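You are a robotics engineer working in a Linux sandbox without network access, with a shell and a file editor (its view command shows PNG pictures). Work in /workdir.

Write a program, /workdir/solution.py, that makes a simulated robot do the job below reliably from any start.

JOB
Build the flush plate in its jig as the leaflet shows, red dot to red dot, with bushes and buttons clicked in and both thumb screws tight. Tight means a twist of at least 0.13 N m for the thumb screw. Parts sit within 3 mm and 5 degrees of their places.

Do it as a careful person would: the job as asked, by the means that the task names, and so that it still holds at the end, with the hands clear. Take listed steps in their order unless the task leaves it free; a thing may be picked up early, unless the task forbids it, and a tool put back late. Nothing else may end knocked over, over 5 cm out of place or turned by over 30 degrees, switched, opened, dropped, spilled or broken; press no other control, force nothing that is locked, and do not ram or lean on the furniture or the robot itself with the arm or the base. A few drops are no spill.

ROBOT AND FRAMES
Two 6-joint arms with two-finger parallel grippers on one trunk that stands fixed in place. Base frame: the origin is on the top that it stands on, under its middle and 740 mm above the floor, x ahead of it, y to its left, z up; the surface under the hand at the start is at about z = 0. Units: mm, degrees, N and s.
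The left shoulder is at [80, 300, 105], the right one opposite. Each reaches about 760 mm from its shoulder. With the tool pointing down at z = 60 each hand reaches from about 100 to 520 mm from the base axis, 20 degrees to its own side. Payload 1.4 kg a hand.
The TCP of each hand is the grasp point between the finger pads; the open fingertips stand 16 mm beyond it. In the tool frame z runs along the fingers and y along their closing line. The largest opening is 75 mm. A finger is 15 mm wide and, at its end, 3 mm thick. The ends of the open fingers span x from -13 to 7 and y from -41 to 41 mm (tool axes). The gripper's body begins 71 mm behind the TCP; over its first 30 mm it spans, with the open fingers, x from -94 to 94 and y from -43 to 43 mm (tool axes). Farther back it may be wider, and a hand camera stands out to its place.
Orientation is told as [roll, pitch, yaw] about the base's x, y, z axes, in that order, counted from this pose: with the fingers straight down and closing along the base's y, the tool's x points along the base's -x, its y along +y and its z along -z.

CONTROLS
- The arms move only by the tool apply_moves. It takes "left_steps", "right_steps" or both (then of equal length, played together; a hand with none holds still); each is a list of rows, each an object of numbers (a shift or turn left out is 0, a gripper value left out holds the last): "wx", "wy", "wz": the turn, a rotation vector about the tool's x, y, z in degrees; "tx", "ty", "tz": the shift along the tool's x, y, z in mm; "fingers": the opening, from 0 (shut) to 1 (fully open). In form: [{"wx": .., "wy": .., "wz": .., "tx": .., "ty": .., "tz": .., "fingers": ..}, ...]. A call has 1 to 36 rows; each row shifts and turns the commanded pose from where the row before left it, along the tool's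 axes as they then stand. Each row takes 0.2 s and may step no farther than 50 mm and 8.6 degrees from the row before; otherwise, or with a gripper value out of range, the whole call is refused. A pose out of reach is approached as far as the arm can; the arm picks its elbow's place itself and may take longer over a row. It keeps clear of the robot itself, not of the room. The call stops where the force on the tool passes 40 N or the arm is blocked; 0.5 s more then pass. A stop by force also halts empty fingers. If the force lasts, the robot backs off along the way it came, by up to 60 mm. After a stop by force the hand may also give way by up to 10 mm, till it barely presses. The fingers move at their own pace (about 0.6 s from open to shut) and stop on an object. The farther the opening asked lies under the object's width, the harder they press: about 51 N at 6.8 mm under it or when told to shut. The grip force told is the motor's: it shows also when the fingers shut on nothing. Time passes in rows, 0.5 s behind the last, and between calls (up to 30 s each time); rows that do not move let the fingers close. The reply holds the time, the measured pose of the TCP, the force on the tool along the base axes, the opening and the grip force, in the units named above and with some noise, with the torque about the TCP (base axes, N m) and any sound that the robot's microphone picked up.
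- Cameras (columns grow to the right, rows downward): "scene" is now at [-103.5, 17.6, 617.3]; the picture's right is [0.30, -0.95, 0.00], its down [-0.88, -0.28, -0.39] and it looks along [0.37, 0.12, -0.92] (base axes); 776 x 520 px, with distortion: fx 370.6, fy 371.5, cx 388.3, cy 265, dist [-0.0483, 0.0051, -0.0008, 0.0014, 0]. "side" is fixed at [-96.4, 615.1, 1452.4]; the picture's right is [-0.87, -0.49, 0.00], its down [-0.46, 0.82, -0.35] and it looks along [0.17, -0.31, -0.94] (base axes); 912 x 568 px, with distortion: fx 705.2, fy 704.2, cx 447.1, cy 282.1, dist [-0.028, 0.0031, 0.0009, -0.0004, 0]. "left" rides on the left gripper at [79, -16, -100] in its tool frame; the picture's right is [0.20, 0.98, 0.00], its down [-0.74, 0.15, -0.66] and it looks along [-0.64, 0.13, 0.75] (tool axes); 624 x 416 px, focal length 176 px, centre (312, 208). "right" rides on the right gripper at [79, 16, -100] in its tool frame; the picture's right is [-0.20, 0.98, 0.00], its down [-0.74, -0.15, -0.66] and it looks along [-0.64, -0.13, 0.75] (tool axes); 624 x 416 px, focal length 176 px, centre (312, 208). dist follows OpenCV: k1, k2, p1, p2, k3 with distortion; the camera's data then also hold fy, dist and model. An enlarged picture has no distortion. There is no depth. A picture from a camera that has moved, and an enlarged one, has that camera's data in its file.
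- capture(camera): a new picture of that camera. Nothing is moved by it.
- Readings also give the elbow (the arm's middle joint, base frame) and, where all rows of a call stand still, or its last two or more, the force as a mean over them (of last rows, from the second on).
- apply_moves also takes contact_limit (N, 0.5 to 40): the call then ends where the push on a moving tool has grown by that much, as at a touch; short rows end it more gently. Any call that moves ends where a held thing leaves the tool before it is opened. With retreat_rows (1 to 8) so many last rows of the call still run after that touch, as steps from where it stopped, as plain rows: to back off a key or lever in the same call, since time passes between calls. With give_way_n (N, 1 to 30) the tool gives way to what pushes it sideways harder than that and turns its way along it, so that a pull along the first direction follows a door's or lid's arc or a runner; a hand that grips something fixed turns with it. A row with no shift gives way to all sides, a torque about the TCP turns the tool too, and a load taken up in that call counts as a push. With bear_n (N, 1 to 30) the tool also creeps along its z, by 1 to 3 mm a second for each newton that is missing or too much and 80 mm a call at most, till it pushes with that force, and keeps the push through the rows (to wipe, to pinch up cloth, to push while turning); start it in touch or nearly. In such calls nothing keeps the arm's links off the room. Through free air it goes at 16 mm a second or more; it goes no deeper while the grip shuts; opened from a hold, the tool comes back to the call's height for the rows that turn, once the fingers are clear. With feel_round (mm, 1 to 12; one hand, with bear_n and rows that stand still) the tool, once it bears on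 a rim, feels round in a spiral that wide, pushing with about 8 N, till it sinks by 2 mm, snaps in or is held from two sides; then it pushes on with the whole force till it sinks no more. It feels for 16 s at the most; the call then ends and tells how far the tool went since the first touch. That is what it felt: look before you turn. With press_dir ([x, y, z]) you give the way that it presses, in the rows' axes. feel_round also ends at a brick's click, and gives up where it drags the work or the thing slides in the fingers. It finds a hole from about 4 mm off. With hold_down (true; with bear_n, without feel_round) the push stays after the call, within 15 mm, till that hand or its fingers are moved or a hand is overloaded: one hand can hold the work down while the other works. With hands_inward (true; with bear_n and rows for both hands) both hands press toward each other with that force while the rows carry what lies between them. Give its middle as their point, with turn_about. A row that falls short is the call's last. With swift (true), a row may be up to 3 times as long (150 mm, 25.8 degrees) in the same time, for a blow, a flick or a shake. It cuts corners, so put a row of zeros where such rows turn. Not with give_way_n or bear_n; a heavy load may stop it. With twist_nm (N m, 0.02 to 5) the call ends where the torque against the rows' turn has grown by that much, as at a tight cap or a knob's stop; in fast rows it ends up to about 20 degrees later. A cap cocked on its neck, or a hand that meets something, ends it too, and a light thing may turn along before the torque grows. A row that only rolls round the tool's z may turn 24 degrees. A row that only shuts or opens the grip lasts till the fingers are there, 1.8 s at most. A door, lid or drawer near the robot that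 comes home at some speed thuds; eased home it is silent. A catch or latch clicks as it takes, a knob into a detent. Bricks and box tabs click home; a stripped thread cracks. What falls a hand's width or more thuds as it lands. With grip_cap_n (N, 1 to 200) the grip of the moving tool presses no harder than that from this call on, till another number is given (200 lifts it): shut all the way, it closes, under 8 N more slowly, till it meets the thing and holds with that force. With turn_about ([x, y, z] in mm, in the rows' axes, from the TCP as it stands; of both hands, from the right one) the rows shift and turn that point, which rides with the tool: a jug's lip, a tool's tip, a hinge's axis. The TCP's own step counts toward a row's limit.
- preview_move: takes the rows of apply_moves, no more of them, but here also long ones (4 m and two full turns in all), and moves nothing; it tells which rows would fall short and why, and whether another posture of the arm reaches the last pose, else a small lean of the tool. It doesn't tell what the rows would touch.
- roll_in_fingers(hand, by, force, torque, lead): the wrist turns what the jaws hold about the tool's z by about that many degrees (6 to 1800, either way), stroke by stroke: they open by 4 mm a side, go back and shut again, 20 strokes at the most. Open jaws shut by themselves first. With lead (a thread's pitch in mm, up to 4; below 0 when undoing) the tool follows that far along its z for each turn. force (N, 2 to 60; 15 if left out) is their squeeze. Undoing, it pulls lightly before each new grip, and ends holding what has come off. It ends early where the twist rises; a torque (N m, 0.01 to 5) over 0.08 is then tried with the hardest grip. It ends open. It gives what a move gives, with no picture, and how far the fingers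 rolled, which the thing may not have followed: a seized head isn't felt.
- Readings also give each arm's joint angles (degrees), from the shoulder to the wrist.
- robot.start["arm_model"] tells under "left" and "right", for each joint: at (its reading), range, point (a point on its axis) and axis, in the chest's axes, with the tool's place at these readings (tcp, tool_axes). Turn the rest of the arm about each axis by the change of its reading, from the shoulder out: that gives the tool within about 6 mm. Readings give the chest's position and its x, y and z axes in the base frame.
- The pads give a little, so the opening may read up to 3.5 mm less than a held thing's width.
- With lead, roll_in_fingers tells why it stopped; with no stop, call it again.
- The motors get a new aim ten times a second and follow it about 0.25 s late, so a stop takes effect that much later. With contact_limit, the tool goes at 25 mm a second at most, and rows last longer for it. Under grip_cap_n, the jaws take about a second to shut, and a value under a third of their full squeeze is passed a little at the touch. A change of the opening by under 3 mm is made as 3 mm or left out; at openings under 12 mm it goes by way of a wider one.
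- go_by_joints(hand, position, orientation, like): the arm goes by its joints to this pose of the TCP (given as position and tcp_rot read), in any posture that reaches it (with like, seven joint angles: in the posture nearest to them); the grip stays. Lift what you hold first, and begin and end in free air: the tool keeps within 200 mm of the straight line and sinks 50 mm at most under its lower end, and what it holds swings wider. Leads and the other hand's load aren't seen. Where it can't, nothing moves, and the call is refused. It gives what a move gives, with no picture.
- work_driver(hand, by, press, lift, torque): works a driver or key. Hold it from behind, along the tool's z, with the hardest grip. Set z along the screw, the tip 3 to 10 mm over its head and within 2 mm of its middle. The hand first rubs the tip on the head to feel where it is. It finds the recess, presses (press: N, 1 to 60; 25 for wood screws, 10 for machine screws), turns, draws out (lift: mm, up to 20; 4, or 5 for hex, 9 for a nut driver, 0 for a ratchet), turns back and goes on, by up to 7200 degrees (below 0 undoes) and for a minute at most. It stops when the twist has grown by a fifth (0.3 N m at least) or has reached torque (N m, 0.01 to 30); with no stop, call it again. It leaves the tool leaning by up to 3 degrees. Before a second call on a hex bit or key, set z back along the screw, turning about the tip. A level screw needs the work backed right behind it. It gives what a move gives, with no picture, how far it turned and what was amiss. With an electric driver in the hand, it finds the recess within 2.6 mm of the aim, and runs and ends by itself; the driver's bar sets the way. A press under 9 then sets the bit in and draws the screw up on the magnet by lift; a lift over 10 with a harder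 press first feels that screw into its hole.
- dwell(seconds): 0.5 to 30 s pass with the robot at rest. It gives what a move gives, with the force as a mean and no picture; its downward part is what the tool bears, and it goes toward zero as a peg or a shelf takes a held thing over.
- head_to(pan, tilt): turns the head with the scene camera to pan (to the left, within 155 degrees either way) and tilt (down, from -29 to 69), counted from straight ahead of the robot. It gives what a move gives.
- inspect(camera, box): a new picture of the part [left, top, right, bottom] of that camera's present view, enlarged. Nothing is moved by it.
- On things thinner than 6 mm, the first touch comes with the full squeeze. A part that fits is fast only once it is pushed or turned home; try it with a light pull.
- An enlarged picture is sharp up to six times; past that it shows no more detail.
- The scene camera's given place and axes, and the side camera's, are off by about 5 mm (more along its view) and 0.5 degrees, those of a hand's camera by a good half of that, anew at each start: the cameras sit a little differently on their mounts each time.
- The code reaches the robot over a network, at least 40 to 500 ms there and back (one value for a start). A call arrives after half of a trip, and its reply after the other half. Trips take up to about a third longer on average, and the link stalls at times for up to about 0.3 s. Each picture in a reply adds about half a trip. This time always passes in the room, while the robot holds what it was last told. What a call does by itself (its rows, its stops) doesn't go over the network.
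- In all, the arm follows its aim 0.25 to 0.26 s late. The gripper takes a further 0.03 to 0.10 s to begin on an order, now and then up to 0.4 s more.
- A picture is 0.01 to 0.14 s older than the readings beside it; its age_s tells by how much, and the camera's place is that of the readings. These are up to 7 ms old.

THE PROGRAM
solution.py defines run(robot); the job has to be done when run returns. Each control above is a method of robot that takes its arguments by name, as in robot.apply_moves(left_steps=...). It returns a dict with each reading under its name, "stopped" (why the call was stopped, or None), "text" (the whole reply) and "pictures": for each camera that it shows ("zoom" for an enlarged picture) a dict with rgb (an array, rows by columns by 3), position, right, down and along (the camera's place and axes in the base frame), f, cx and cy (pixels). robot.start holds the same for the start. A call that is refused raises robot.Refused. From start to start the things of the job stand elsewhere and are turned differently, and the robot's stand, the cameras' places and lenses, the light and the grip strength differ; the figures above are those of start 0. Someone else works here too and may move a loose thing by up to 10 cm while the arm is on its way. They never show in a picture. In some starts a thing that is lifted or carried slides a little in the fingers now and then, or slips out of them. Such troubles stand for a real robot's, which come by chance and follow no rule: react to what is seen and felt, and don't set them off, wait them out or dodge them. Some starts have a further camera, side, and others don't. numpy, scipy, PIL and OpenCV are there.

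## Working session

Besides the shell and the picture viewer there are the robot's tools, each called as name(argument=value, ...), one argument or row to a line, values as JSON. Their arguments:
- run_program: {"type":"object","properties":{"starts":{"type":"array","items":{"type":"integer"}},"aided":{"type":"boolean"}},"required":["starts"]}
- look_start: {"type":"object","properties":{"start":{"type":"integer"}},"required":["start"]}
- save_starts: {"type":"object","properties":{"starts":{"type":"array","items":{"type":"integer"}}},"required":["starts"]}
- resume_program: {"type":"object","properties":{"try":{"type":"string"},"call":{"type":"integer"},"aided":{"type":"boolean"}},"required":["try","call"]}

Start 0 reads:
clock: 0.0
left_position: [396.2, 296.3, 116.9]
left_tcp_rot: [-0.4, 0.9, 0.0]
left_force: [-0.8, -0.6, -0.5]
left_moment: [-0.01, -0.01, -0.02]
left_grip_width: 75.0
left_grip_force: 0.1
left_joint angles: [0.4, 25.1, 0.0, 75.9, 79.9, 89.6, 0.4]
left_elbow: [191.9, 299.0, 343.9]
right_position: [398.1, -296.6, 121.7]
right_tcp_rot: [0.3, 1.1, -0.1]
right_force: [-0.7, 0.8, -0.6]
right_moment: [0.01, -0.02, -0.01]
right_grip_width: 75.0
right_grip_force: 0.1
right_joint angles: [0.4, 25.9, 0.0, 73.6, 81.6, 89.7, 0.5]
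right_elbow: [195.2, -299.1, 342.9]
chest position: [0.1, 0.1, 105.0]
chest axes: [[1.0, 0.0, 0.0], [0.0, 1.0, 0.0], [0.0, 0.0, 1.0]]
head pan, tilt: [17.4, 67.3]
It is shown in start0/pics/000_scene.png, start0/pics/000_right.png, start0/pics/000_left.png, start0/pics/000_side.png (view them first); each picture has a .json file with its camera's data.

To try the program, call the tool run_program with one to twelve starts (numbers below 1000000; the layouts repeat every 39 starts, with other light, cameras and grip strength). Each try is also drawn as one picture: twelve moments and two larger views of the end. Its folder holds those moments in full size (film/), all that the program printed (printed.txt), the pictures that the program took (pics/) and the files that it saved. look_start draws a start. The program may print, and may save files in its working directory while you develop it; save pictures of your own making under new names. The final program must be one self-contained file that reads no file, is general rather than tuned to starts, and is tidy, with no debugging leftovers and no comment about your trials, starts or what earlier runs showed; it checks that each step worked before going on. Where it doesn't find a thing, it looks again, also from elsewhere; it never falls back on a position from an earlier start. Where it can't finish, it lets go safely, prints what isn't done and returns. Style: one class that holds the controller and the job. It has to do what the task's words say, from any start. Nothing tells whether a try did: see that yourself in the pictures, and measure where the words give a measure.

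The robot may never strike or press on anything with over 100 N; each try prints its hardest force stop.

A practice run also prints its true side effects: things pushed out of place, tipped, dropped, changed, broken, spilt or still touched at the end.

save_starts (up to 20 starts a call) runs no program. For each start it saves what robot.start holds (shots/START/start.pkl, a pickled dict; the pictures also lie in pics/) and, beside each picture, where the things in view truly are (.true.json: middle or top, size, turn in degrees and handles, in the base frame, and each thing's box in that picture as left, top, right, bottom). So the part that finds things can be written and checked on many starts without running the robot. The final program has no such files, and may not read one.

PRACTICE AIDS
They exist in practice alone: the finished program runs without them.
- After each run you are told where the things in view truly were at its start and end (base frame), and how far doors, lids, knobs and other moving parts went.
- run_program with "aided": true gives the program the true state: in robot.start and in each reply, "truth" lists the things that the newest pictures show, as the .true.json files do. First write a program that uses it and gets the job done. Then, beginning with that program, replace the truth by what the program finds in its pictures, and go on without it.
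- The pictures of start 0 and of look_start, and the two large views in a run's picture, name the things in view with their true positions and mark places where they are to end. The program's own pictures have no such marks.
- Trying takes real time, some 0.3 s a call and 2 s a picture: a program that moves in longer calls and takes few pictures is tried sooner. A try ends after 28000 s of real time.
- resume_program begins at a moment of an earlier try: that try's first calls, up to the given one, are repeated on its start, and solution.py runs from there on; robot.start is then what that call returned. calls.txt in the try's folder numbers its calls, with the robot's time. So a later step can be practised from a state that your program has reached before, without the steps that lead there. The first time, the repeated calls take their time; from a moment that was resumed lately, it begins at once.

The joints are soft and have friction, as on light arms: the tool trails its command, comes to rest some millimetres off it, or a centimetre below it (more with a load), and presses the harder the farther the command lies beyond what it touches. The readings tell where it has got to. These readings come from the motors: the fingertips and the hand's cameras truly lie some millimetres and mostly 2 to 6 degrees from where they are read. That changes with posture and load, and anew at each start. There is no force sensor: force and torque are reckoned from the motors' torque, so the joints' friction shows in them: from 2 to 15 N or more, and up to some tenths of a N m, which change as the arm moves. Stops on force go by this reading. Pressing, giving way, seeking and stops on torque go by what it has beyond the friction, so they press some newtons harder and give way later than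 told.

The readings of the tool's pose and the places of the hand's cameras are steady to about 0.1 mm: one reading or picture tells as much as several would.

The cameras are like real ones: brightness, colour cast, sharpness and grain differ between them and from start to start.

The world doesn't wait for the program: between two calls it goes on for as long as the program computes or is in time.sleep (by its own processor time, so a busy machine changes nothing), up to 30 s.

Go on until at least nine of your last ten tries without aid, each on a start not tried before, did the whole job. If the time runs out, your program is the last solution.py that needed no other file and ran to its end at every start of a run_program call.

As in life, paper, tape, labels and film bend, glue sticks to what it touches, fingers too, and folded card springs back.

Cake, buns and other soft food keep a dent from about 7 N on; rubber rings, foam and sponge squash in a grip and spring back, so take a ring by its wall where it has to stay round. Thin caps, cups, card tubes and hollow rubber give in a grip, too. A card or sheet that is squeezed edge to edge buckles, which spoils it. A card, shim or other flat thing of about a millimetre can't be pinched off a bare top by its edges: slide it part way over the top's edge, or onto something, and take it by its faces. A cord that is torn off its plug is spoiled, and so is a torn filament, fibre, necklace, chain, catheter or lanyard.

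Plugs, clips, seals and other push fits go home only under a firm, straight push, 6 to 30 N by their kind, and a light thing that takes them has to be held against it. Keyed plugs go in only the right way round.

```bash
cd /workdir; ls -laR . | head -60; cat start0/pics/*.json; nproc; free -g; python3 -V; pip list 2>/dev/null
```

```text
.:
total 16
drwxr-xr-x  4 agent agent 4096 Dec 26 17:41 .
drwxr-xr-x 22 root  root  4096 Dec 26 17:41 ..
drwxr-xr-x  2 agent agent 4096 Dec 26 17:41 pics
drwxr-xr-x  3 agent agent 4096 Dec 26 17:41 start0

./pics:
total 8
drwxr-xr-x 2 agent agent 4096 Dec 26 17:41 .
drwxr-xr-x 4 agent agent 4096 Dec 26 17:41 ..

./start0:
total 12
drwxr-xr-x 3 agent agent 4096 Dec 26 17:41 .
drwxr-xr-x 4 agent agent 4096 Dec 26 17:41 ..
drwxr-xr-x 2 agent agent 4096 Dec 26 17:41 pics

./start0/pics:
total 1956
drwxr-xr-x 2 agent agent   4096 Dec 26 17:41 .
drwxr-xr-x 3 agent agent   4096 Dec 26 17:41 ..
-rw-r--r-- 1 agent agent    195 Jan  1  1970 000_left.json
-rw-r--r-- 1 agent agent 333440 Jan  1  1970 000_left.png
-rw-r--r-- 1 agent agent    198 Jan  1  1970 000_right.json
-rw-r--r-- 1 agent agent 358801 Jan  1  1970 000_right.png
-rw-r--r-- 1 agent agent    273 Jan  1  1970 000_scene.json
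-rw-r--r-- 1 agent agent 498173 Jan  1  1970 000_scene.png
-rw-r--r-- 1 agent agent    275 Jan  1  1970 000_side.json
-rw-r--r-- 1 agent agent 781331 Jan  1  1970 000_side.png
{"position": [320.7, 281.0, 219.1], "right": [-0.2017, 0.9795, -0.0036], "down": [0.7489, 0.1566, 0.6439], "along": [0.6313, 0.1272, -0.765], "f": 176.4, "cx": 312.0, "cy": 208.0, "age_s": 0.017}{"position": [320.9, -280.5, 224.7], "right": [0.2054, 0.9787, -0.0002], "down": [0.7513, -0.1576, 0.6409], "along": [0.6272, -0.1318, -0.7676], "f": 176.4, "cx": 312.0, "cy": 208.0, "age_s": 0.041}{"position": [-103.5, 17.6, 617.3], "right": [0.2982, -0.9545, 0.0], "down": [-0.8807, -0.2751, -0.3857], "along": [0.3681, 0.115, -0.9226], "f": 370.6, "cx": 388.3, "cy": 265.0, "fy": 371.5, "dist": [-0.0483, 0.0051, -0.0008, 0.0014, 0], "model": "radial", "age_s": 0.046}{"position": [-96.4, 615.1, 1452.4], "right": [-0.8724, -0.4887, 0.0], "down": [-0.4575, 0.8167, -0.3517], "along": [0.1719, -0.3069, -0.9361], "f": 705.2, "cx": 447.1, "cy": 282.1, "fy": 704.2, "dist": [-0.028, 0.0031, 0.0009, -0.0004, 0], "model": "radial", "age_s": 0.066}2
               total        used        free      shared  buff/cache   available
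Mem:               3           0           3           0           0           3
Swap:              0           0           0
Python 3.13.15
```

View /workdir/start0/pics/000_scene.png

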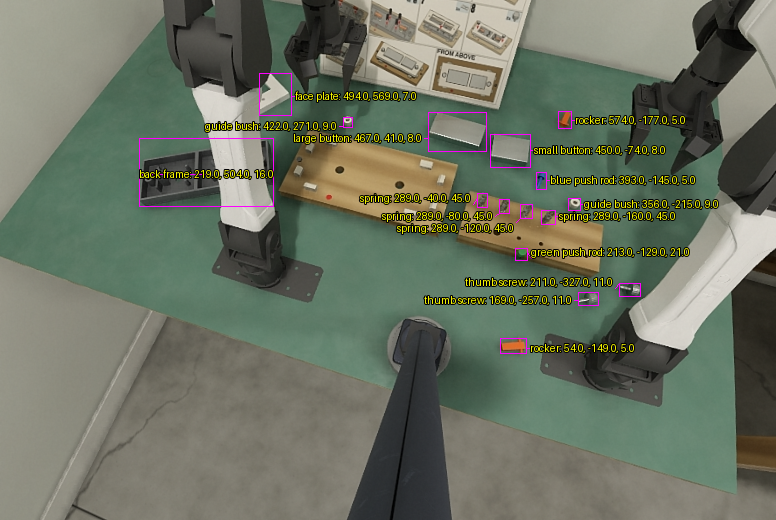

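View /workdir/start0/pics/000_right.png

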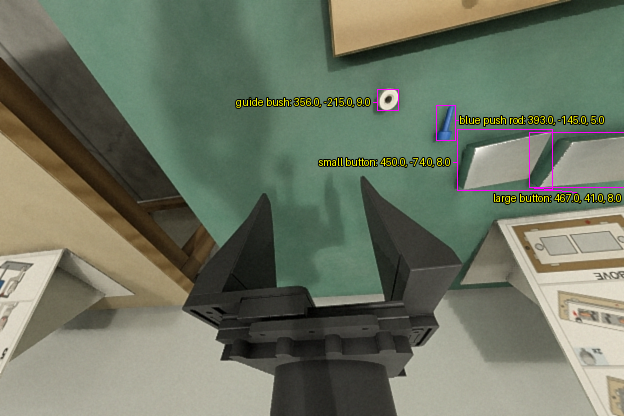

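View /workdir/start0/pics/000_left.png

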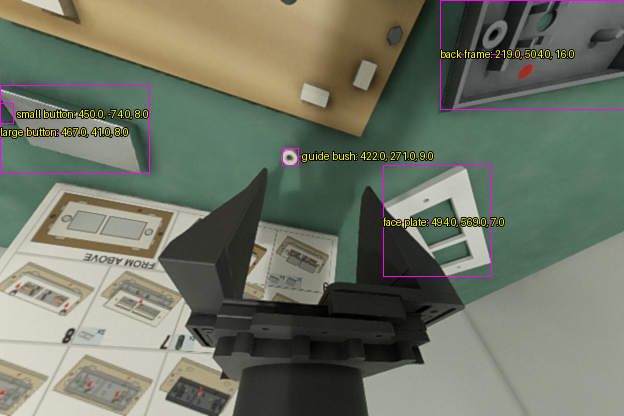

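View /workdir/start0/pics/000_side.png

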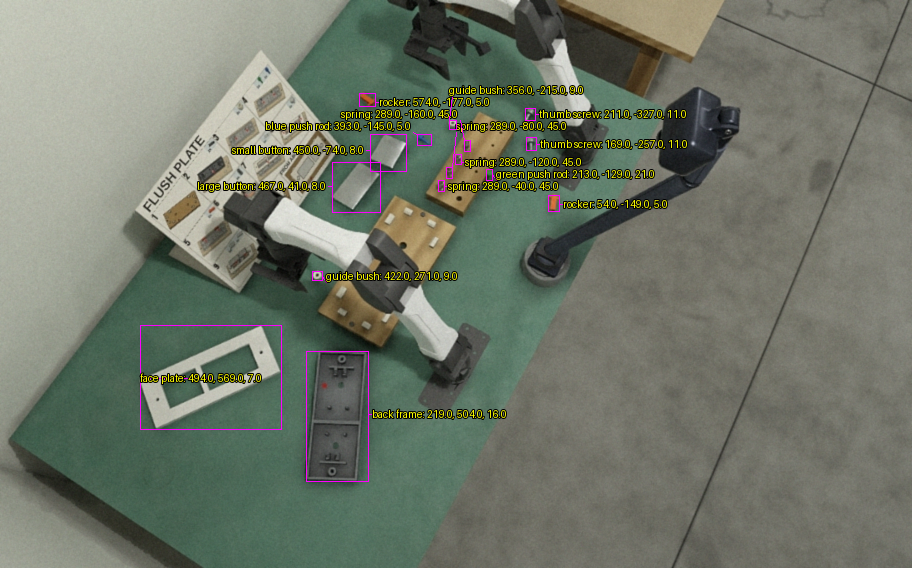

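save_starts(
  starts=[0,1,2,3,4,5,6,7,8,9,10,11,12,13,14,15,16,17,18,19],
)

```text
shots/0: start.pkl, pics/000_scene.true.json, pics/000_right.true.json, pics/000_left.true.json, pics/000_side.true.json
shots/1: start.pkl, pics/000_scene.true.json, pics/000_right.true.json, pics/000_left.true.json, pics/000_side.true.json
shots/2: start.pkl, pics/000_scene.true.json, pics/000_right.true.json, pics/000_left.true.json, pics/000_side.true.json
shots/3: start.pkl, pics/000_scene.true.json, pics/000_right.true.json, pics/000_left.true.json, pics/000_side.true.json
shots/4: start.pkl, pics/000_scene.true.json, pics/000_right.true.json, pics/000_left.true.json, pics/000_side.true.json
shots/5: start.pkl, pics/000_scene.true.json, pics/000_right.true.json, pics/000_left.true.json, pics/000_side.true.json
shots/6: start.pkl, pics/000_scene.true.json, pics/000_right.true.json, pics/000_left.true.json, pics/000_side.true.json
shots/7: start.pkl, pics/000_scene.true.json, pics/000_right.true.json, pics/000_left.true.json, pics/000_side.true.json
shots/8: start.pkl, pics/000_scene.true.json, pics/000_right.true.json, pics/000_left.true.json, pics/000_side.true.json
shots/9: start.pkl, pics/000_scene.true.json, pics/000_right.true.json, pics/000_left.true.json, pics/000_side.true.json
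shots/10: start.pkl, pics/000_scene.true.json, pics/000_right.true.json, pics/000_left.true.json, pics/000_side.true.json
shots/11: start.pkl, pics/000_scene.true.json, pics/000_right.true.json, pics/000_left.true.json, pics/000_side.true.json
shots/12: start.pkl, pics/000_scene.true.json, pics/000_right.true.json, pics/000_left.true.json, pics/000_side.true.json
shots/13: start.pkl, pics/000_scene.true.json, pics/000_right.true.json, pics/000_left.true.json, pics/000_side.true.json
shots/14: start.pkl, pics/000_scene.true.json, pics/000_right.true.json, pics/000_left.true.json, pics/000_side.true.json
shots/15: start.pkl, pics/000_scene.true.json, pics/000_right.true.json, pics/000_left.true.json, pics/000_side.true.json
shots/16: start.pkl, pics/000_scene.true.json, pics/000_right.true.json, pics/000_left.true.json, pics/000_side.true.json
shots/17: start.pkl, pics/000_scene.true.json, pics/000_right.true.json, pics/000_left.true.json, pics/000_side.true.json
shots/18: start.pkl, pics/000_scene.true.json, pics/000_right.true.json, pics/000_left.true.json, pics/000_side.true.json
shots/19: start.pkl, pics/000_scene.true.json, pics/000_right.true.json, pics/000_left.true.json, pics/000_side.true.json
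```

save_starts(
  starts=[20,21,22,23,24,25,26,27,28,29,30,31,32,33,34,35,36,37,38,39],
)

```text
shots/20: start.pkl, pics/000_scene.true.json, pics/000_right.true.json, pics/000_left.true.json, pics/000_side.true.json
shots/21: start.pkl, pics/000_scene.true.json, pics/000_right.true.json, pics/000_left.true.json, pics/000_side.true.json
shots/22: start.pkl, pics/000_scene.true.json, pics/000_right.true.json, pics/000_left.true.json, pics/000_side.true.json
shots/23: start.pkl, pics/000_scene.true.json, pics/000_right.true.json, pics/000_left.true.json, pics/000_side.true.json
shots/24: start.pkl, pics/000_scene.true.json, pics/000_right.true.json, pics/000_left.true.json, pics/000_side.true.json
shots/25: start.pkl, pics/000_scene.true.json, pics/000_right.true.json, pics/000_left.true.json, pics/000_side.true.json
shots/26: start.pkl, pics/000_scene.true.json, pics/000_right.true.json, pics/000_left.true.json, pics/000_side.true.json
shots/27: start.pkl, pics/000_scene.true.json, pics/000_right.true.json, pics/000_left.true.json, pics/000_side.true.json
shots/28: start.pkl, pics/000_scene.true.json, pics/000_right.true.json, pics/000_left.true.json, pics/000_side.true.json
shots/29: start.pkl, pics/000_scene.true.json, pics/000_right.true.json, pics/000_left.true.json, pics/000_side.true.json
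shots/30: start.pkl, pics/000_scene.true.json, pics/000_right.true.json, pics/000_left.true.json, pics/000_side.true.json
shots/31: start.pkl, pics/000_scene.true.json, pics/000_right.true.json, pics/000_left.true.json, pics/000_side.true.json
shots/32: start.pkl, pics/000_scene.true.json, pics/000_right.true.json, pics/000_left.true.json, pics/000_side.true.json
shots/33: start.pkl, pics/000_scene.true.json, pics/000_right.true.json, pics/000_left.true.json, pics/000_side.true.json
shots/34: start.pkl, pics/000_scene.true.json, pics/000_right.true.json, pics/000_left.true.json, pics/000_side.true.json
shots/35: start.pkl, pics/000_scene.true.json, pics/000_right.true.json, pics/000_left.true.json, pics/000_side.true.json
shots/36: start.pkl, pics/000_scene.true.json, pics/000_right.true.json, pics/000_left.true.json, pics/000_side.true.json
shots/37: start.pkl, pics/000_scene.true.json, pics/000_right.true.json, pics/000_left.true.json, pics/000_side.true.json
shots/38: start.pkl, pics/000_scene.true.json, pics/000_right.true.json, pics/000_left.true.json, pics/000_side.true.json
shots/39: start.pkl, pics/000_scene.true.json, pics/000_right.true.json, pics/000_left.true.json, pics/000_side.true.json
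```

```bash
cd /workdir; mkdir -p v; cat > solution.py <<'E'
import numpy as np, cv2
def run(robot):
    r=robot.head_to(pan=0,tilt=40)
    print(r['text'], r['pictures'].keys())
    r=robot.capture(camera='scene')
    print(r['text'])
    print({k:v for k,v in r['pictures']['scene'].items() if k!='rgb'})
    r=robot.inspect(camera='scene',box=[250,150,530,380])
    print(r['text'])
    print({k:(v if k!='rgb' else v.shape) for k,v in r['pictures']['zoom'].items()})
E
python3 - <<'E'
import cv2, numpy as np
for g in range(4):
    ims=[cv2.resize(cv2.imread(f'/workdir/shots/{i}/pics/000_scene.png'),(582,390),interpolation=cv2.INTER_AREA) for i in range(g*9,g*9+9) if i<20]
    if not ims: break
    while len(ims)<9: ims.append(ims[0]*0)
    cv2.imwrite(f'/workdir/v/m{g}.png',np.vstack([np.hstack(ims[j*3:j*3+3]) for j in range(3)]))
E
```

```text
(no output)
```

run_program(
  starts=[0],
  aided=true,
)

```text
start 0: the program ran to its end; ended at 2 s after 3 calls; force stops 0; side effects: none; picture: runs/003_start0/film.png
truly, at the start (base frame, mm): back frame middle [219.0, 504.0, 16.0], turned 118.0 degrees; face plate middle [494.0, 569.0, 7.0], turned 56.0 degrees; blue push rod middle [393.0, -145.0, 5.0], turned 85.0 degrees; rocker middle [54.0, -149.0, 5.0], turned -70.0 degrees; green push rod middle [213.0, -129.0, 21.0], turned 71.0 degrees; rocker middle [574.0, -177.0, 5.0], turned 170.0 degrees; spring middle [289.0, -40.0, 45.0], turned -90.0 degrees; spring middle [289.0, -80.0, 45.0], turned -90.0 degrees; spring middle [289.0, -120.0, 45.0], turned -90.0 degrees; spring middle [289.0, -160.0, 45.0], turned -90.0 degrees; guide bush middle [422.0, 271.0, 9.0], turned -48.0 degrees; thumb screw middle [169.0, -257.0, 11.0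], turned 120.0 degrees; large button middle [467.0, 41.0, 8.0], turned -93.0 degrees; guide bush middle [356.0, -215.0, 9.0], turned 65.0 degrees; thumb screw middle [211.0, -327.0, 11.0], turned 93.0 degrees; small button middle [450.0, -74.0, 8.0], turned 94.0 degrees
truly, at the end (base frame, mm): back frame middle [219.0, 504.0, 16.0], turned 118.0 degrees; face plate middle [494.0, 569.0, 7.0], turned 56.0 degrees; blue push rod middle [393.0, -145.0, 5.0], turned 85.0 degrees; rocker middle [54.0, -149.0, 5.0], turned -70.0 degrees; green push rod middle [213.0, -129.0, 21.0], turned 71.0 degrees; rocker middle [574.0, -177.0, 5.0], turned 170.0 degrees; spring middle [289.0, -40.0, 45.0], turned -90.0 degrees; spring middle [289.0, -80.0, 45.0], turned -90.0 degrees; spring middle [289.0, -120.0, 45.0], turned -90.0 degrees; spring middle [289.0, -160.0, 45.0], turned -90.0 degrees; guide bush middle [422.0, 271.0, 9.0], turned -48.0 degrees; thumb screw middle [169.0, -257.0, 11.0], turned 120.0 degrees; large button middle [467.0, 41.0, 8.0], turned -93.0 degrees; guide bush middle [356.0, -215.0, 9.0], turned 65.0 degrees; thumb screw middle [211.0, -327.0, 11.0], turned 93.0 degrees; small button middle [450.0, -74.0, 8.0], turned 94.0 degrees
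clock: 1.4
left_position: [396.2, 296.1, 116.9]
left_tcp_rot: [-0.4, 0.9, -0.1]
left_force: [0.4, 0.2, 0.1]
left_moment: [0.01, 0.02, 0.01]
left_grip_width: 75.0
left_grip_force: 0.0
left_joint angles: [0.5, 25.1, 0.0, 75.9, 79.9, 89.6, 0.4]
left_elbow: [191.9, 299.0, 343.9]
right_position: [398.2, -296.4, 121.7]
right_tcp_rot: [0.3, 1.1, -0.1]
right_force: [-1.2, 0.1, 0.1]
right_moment: [-0.03, 0.03, -0.01]
right_grip_width: 75.0
right_grip_force: 0.2
right_joint angles: [0.4, 25.9, 0.0, 73.6, 81.6, 89.7, 0.5]
right_elbow: [195.2, -299.1, 342.9]
chest position: [0.1, 0.1, 105.0]
chest axes: [[1.0, 0.0, 0.0], [0.0, 1.0, 0.0], [0.0, 0.0, 1.0]]
head pan, tilt: [0.0, 40.0] dict_keys([])
taken
{'position': array([-72.2,   0. , 653.1]), 'right': array([-1.e-04, -1.e+00,  0.e+00]), 'down': array([-6.421e-01,  1.000e-04, -7.666e-01]), 'along': array([ 7.666e-01, -1.000e-04, -6.421e-01]), 'f': 370.6, 'cx': 388.3, 'cy': 265.0, 'fy': 371.5, 'dist': array([-0.0483,  0.0051, -0.0008,  0.0014,  0.    ]), 'model': 'radial', 'age_s': 0.025}
2.24 times; it has an f, cx and cy of its own
{'position': array([-72.2,   0. , 653.1]), 'right': array([-1.e-04, -1.e+00,  0.e+00]), 'down': array([-6.421e-01,  1.000e-04, -7.666e-01]), 'along': array([ 7.666e-01, -1.000e-04, -6.421e-01]), 'f': 828.9, 'cx': 384.6, 'cy': 259.3, 'age_s': 0.041, 'rgb': (519, 776, 3)}
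```

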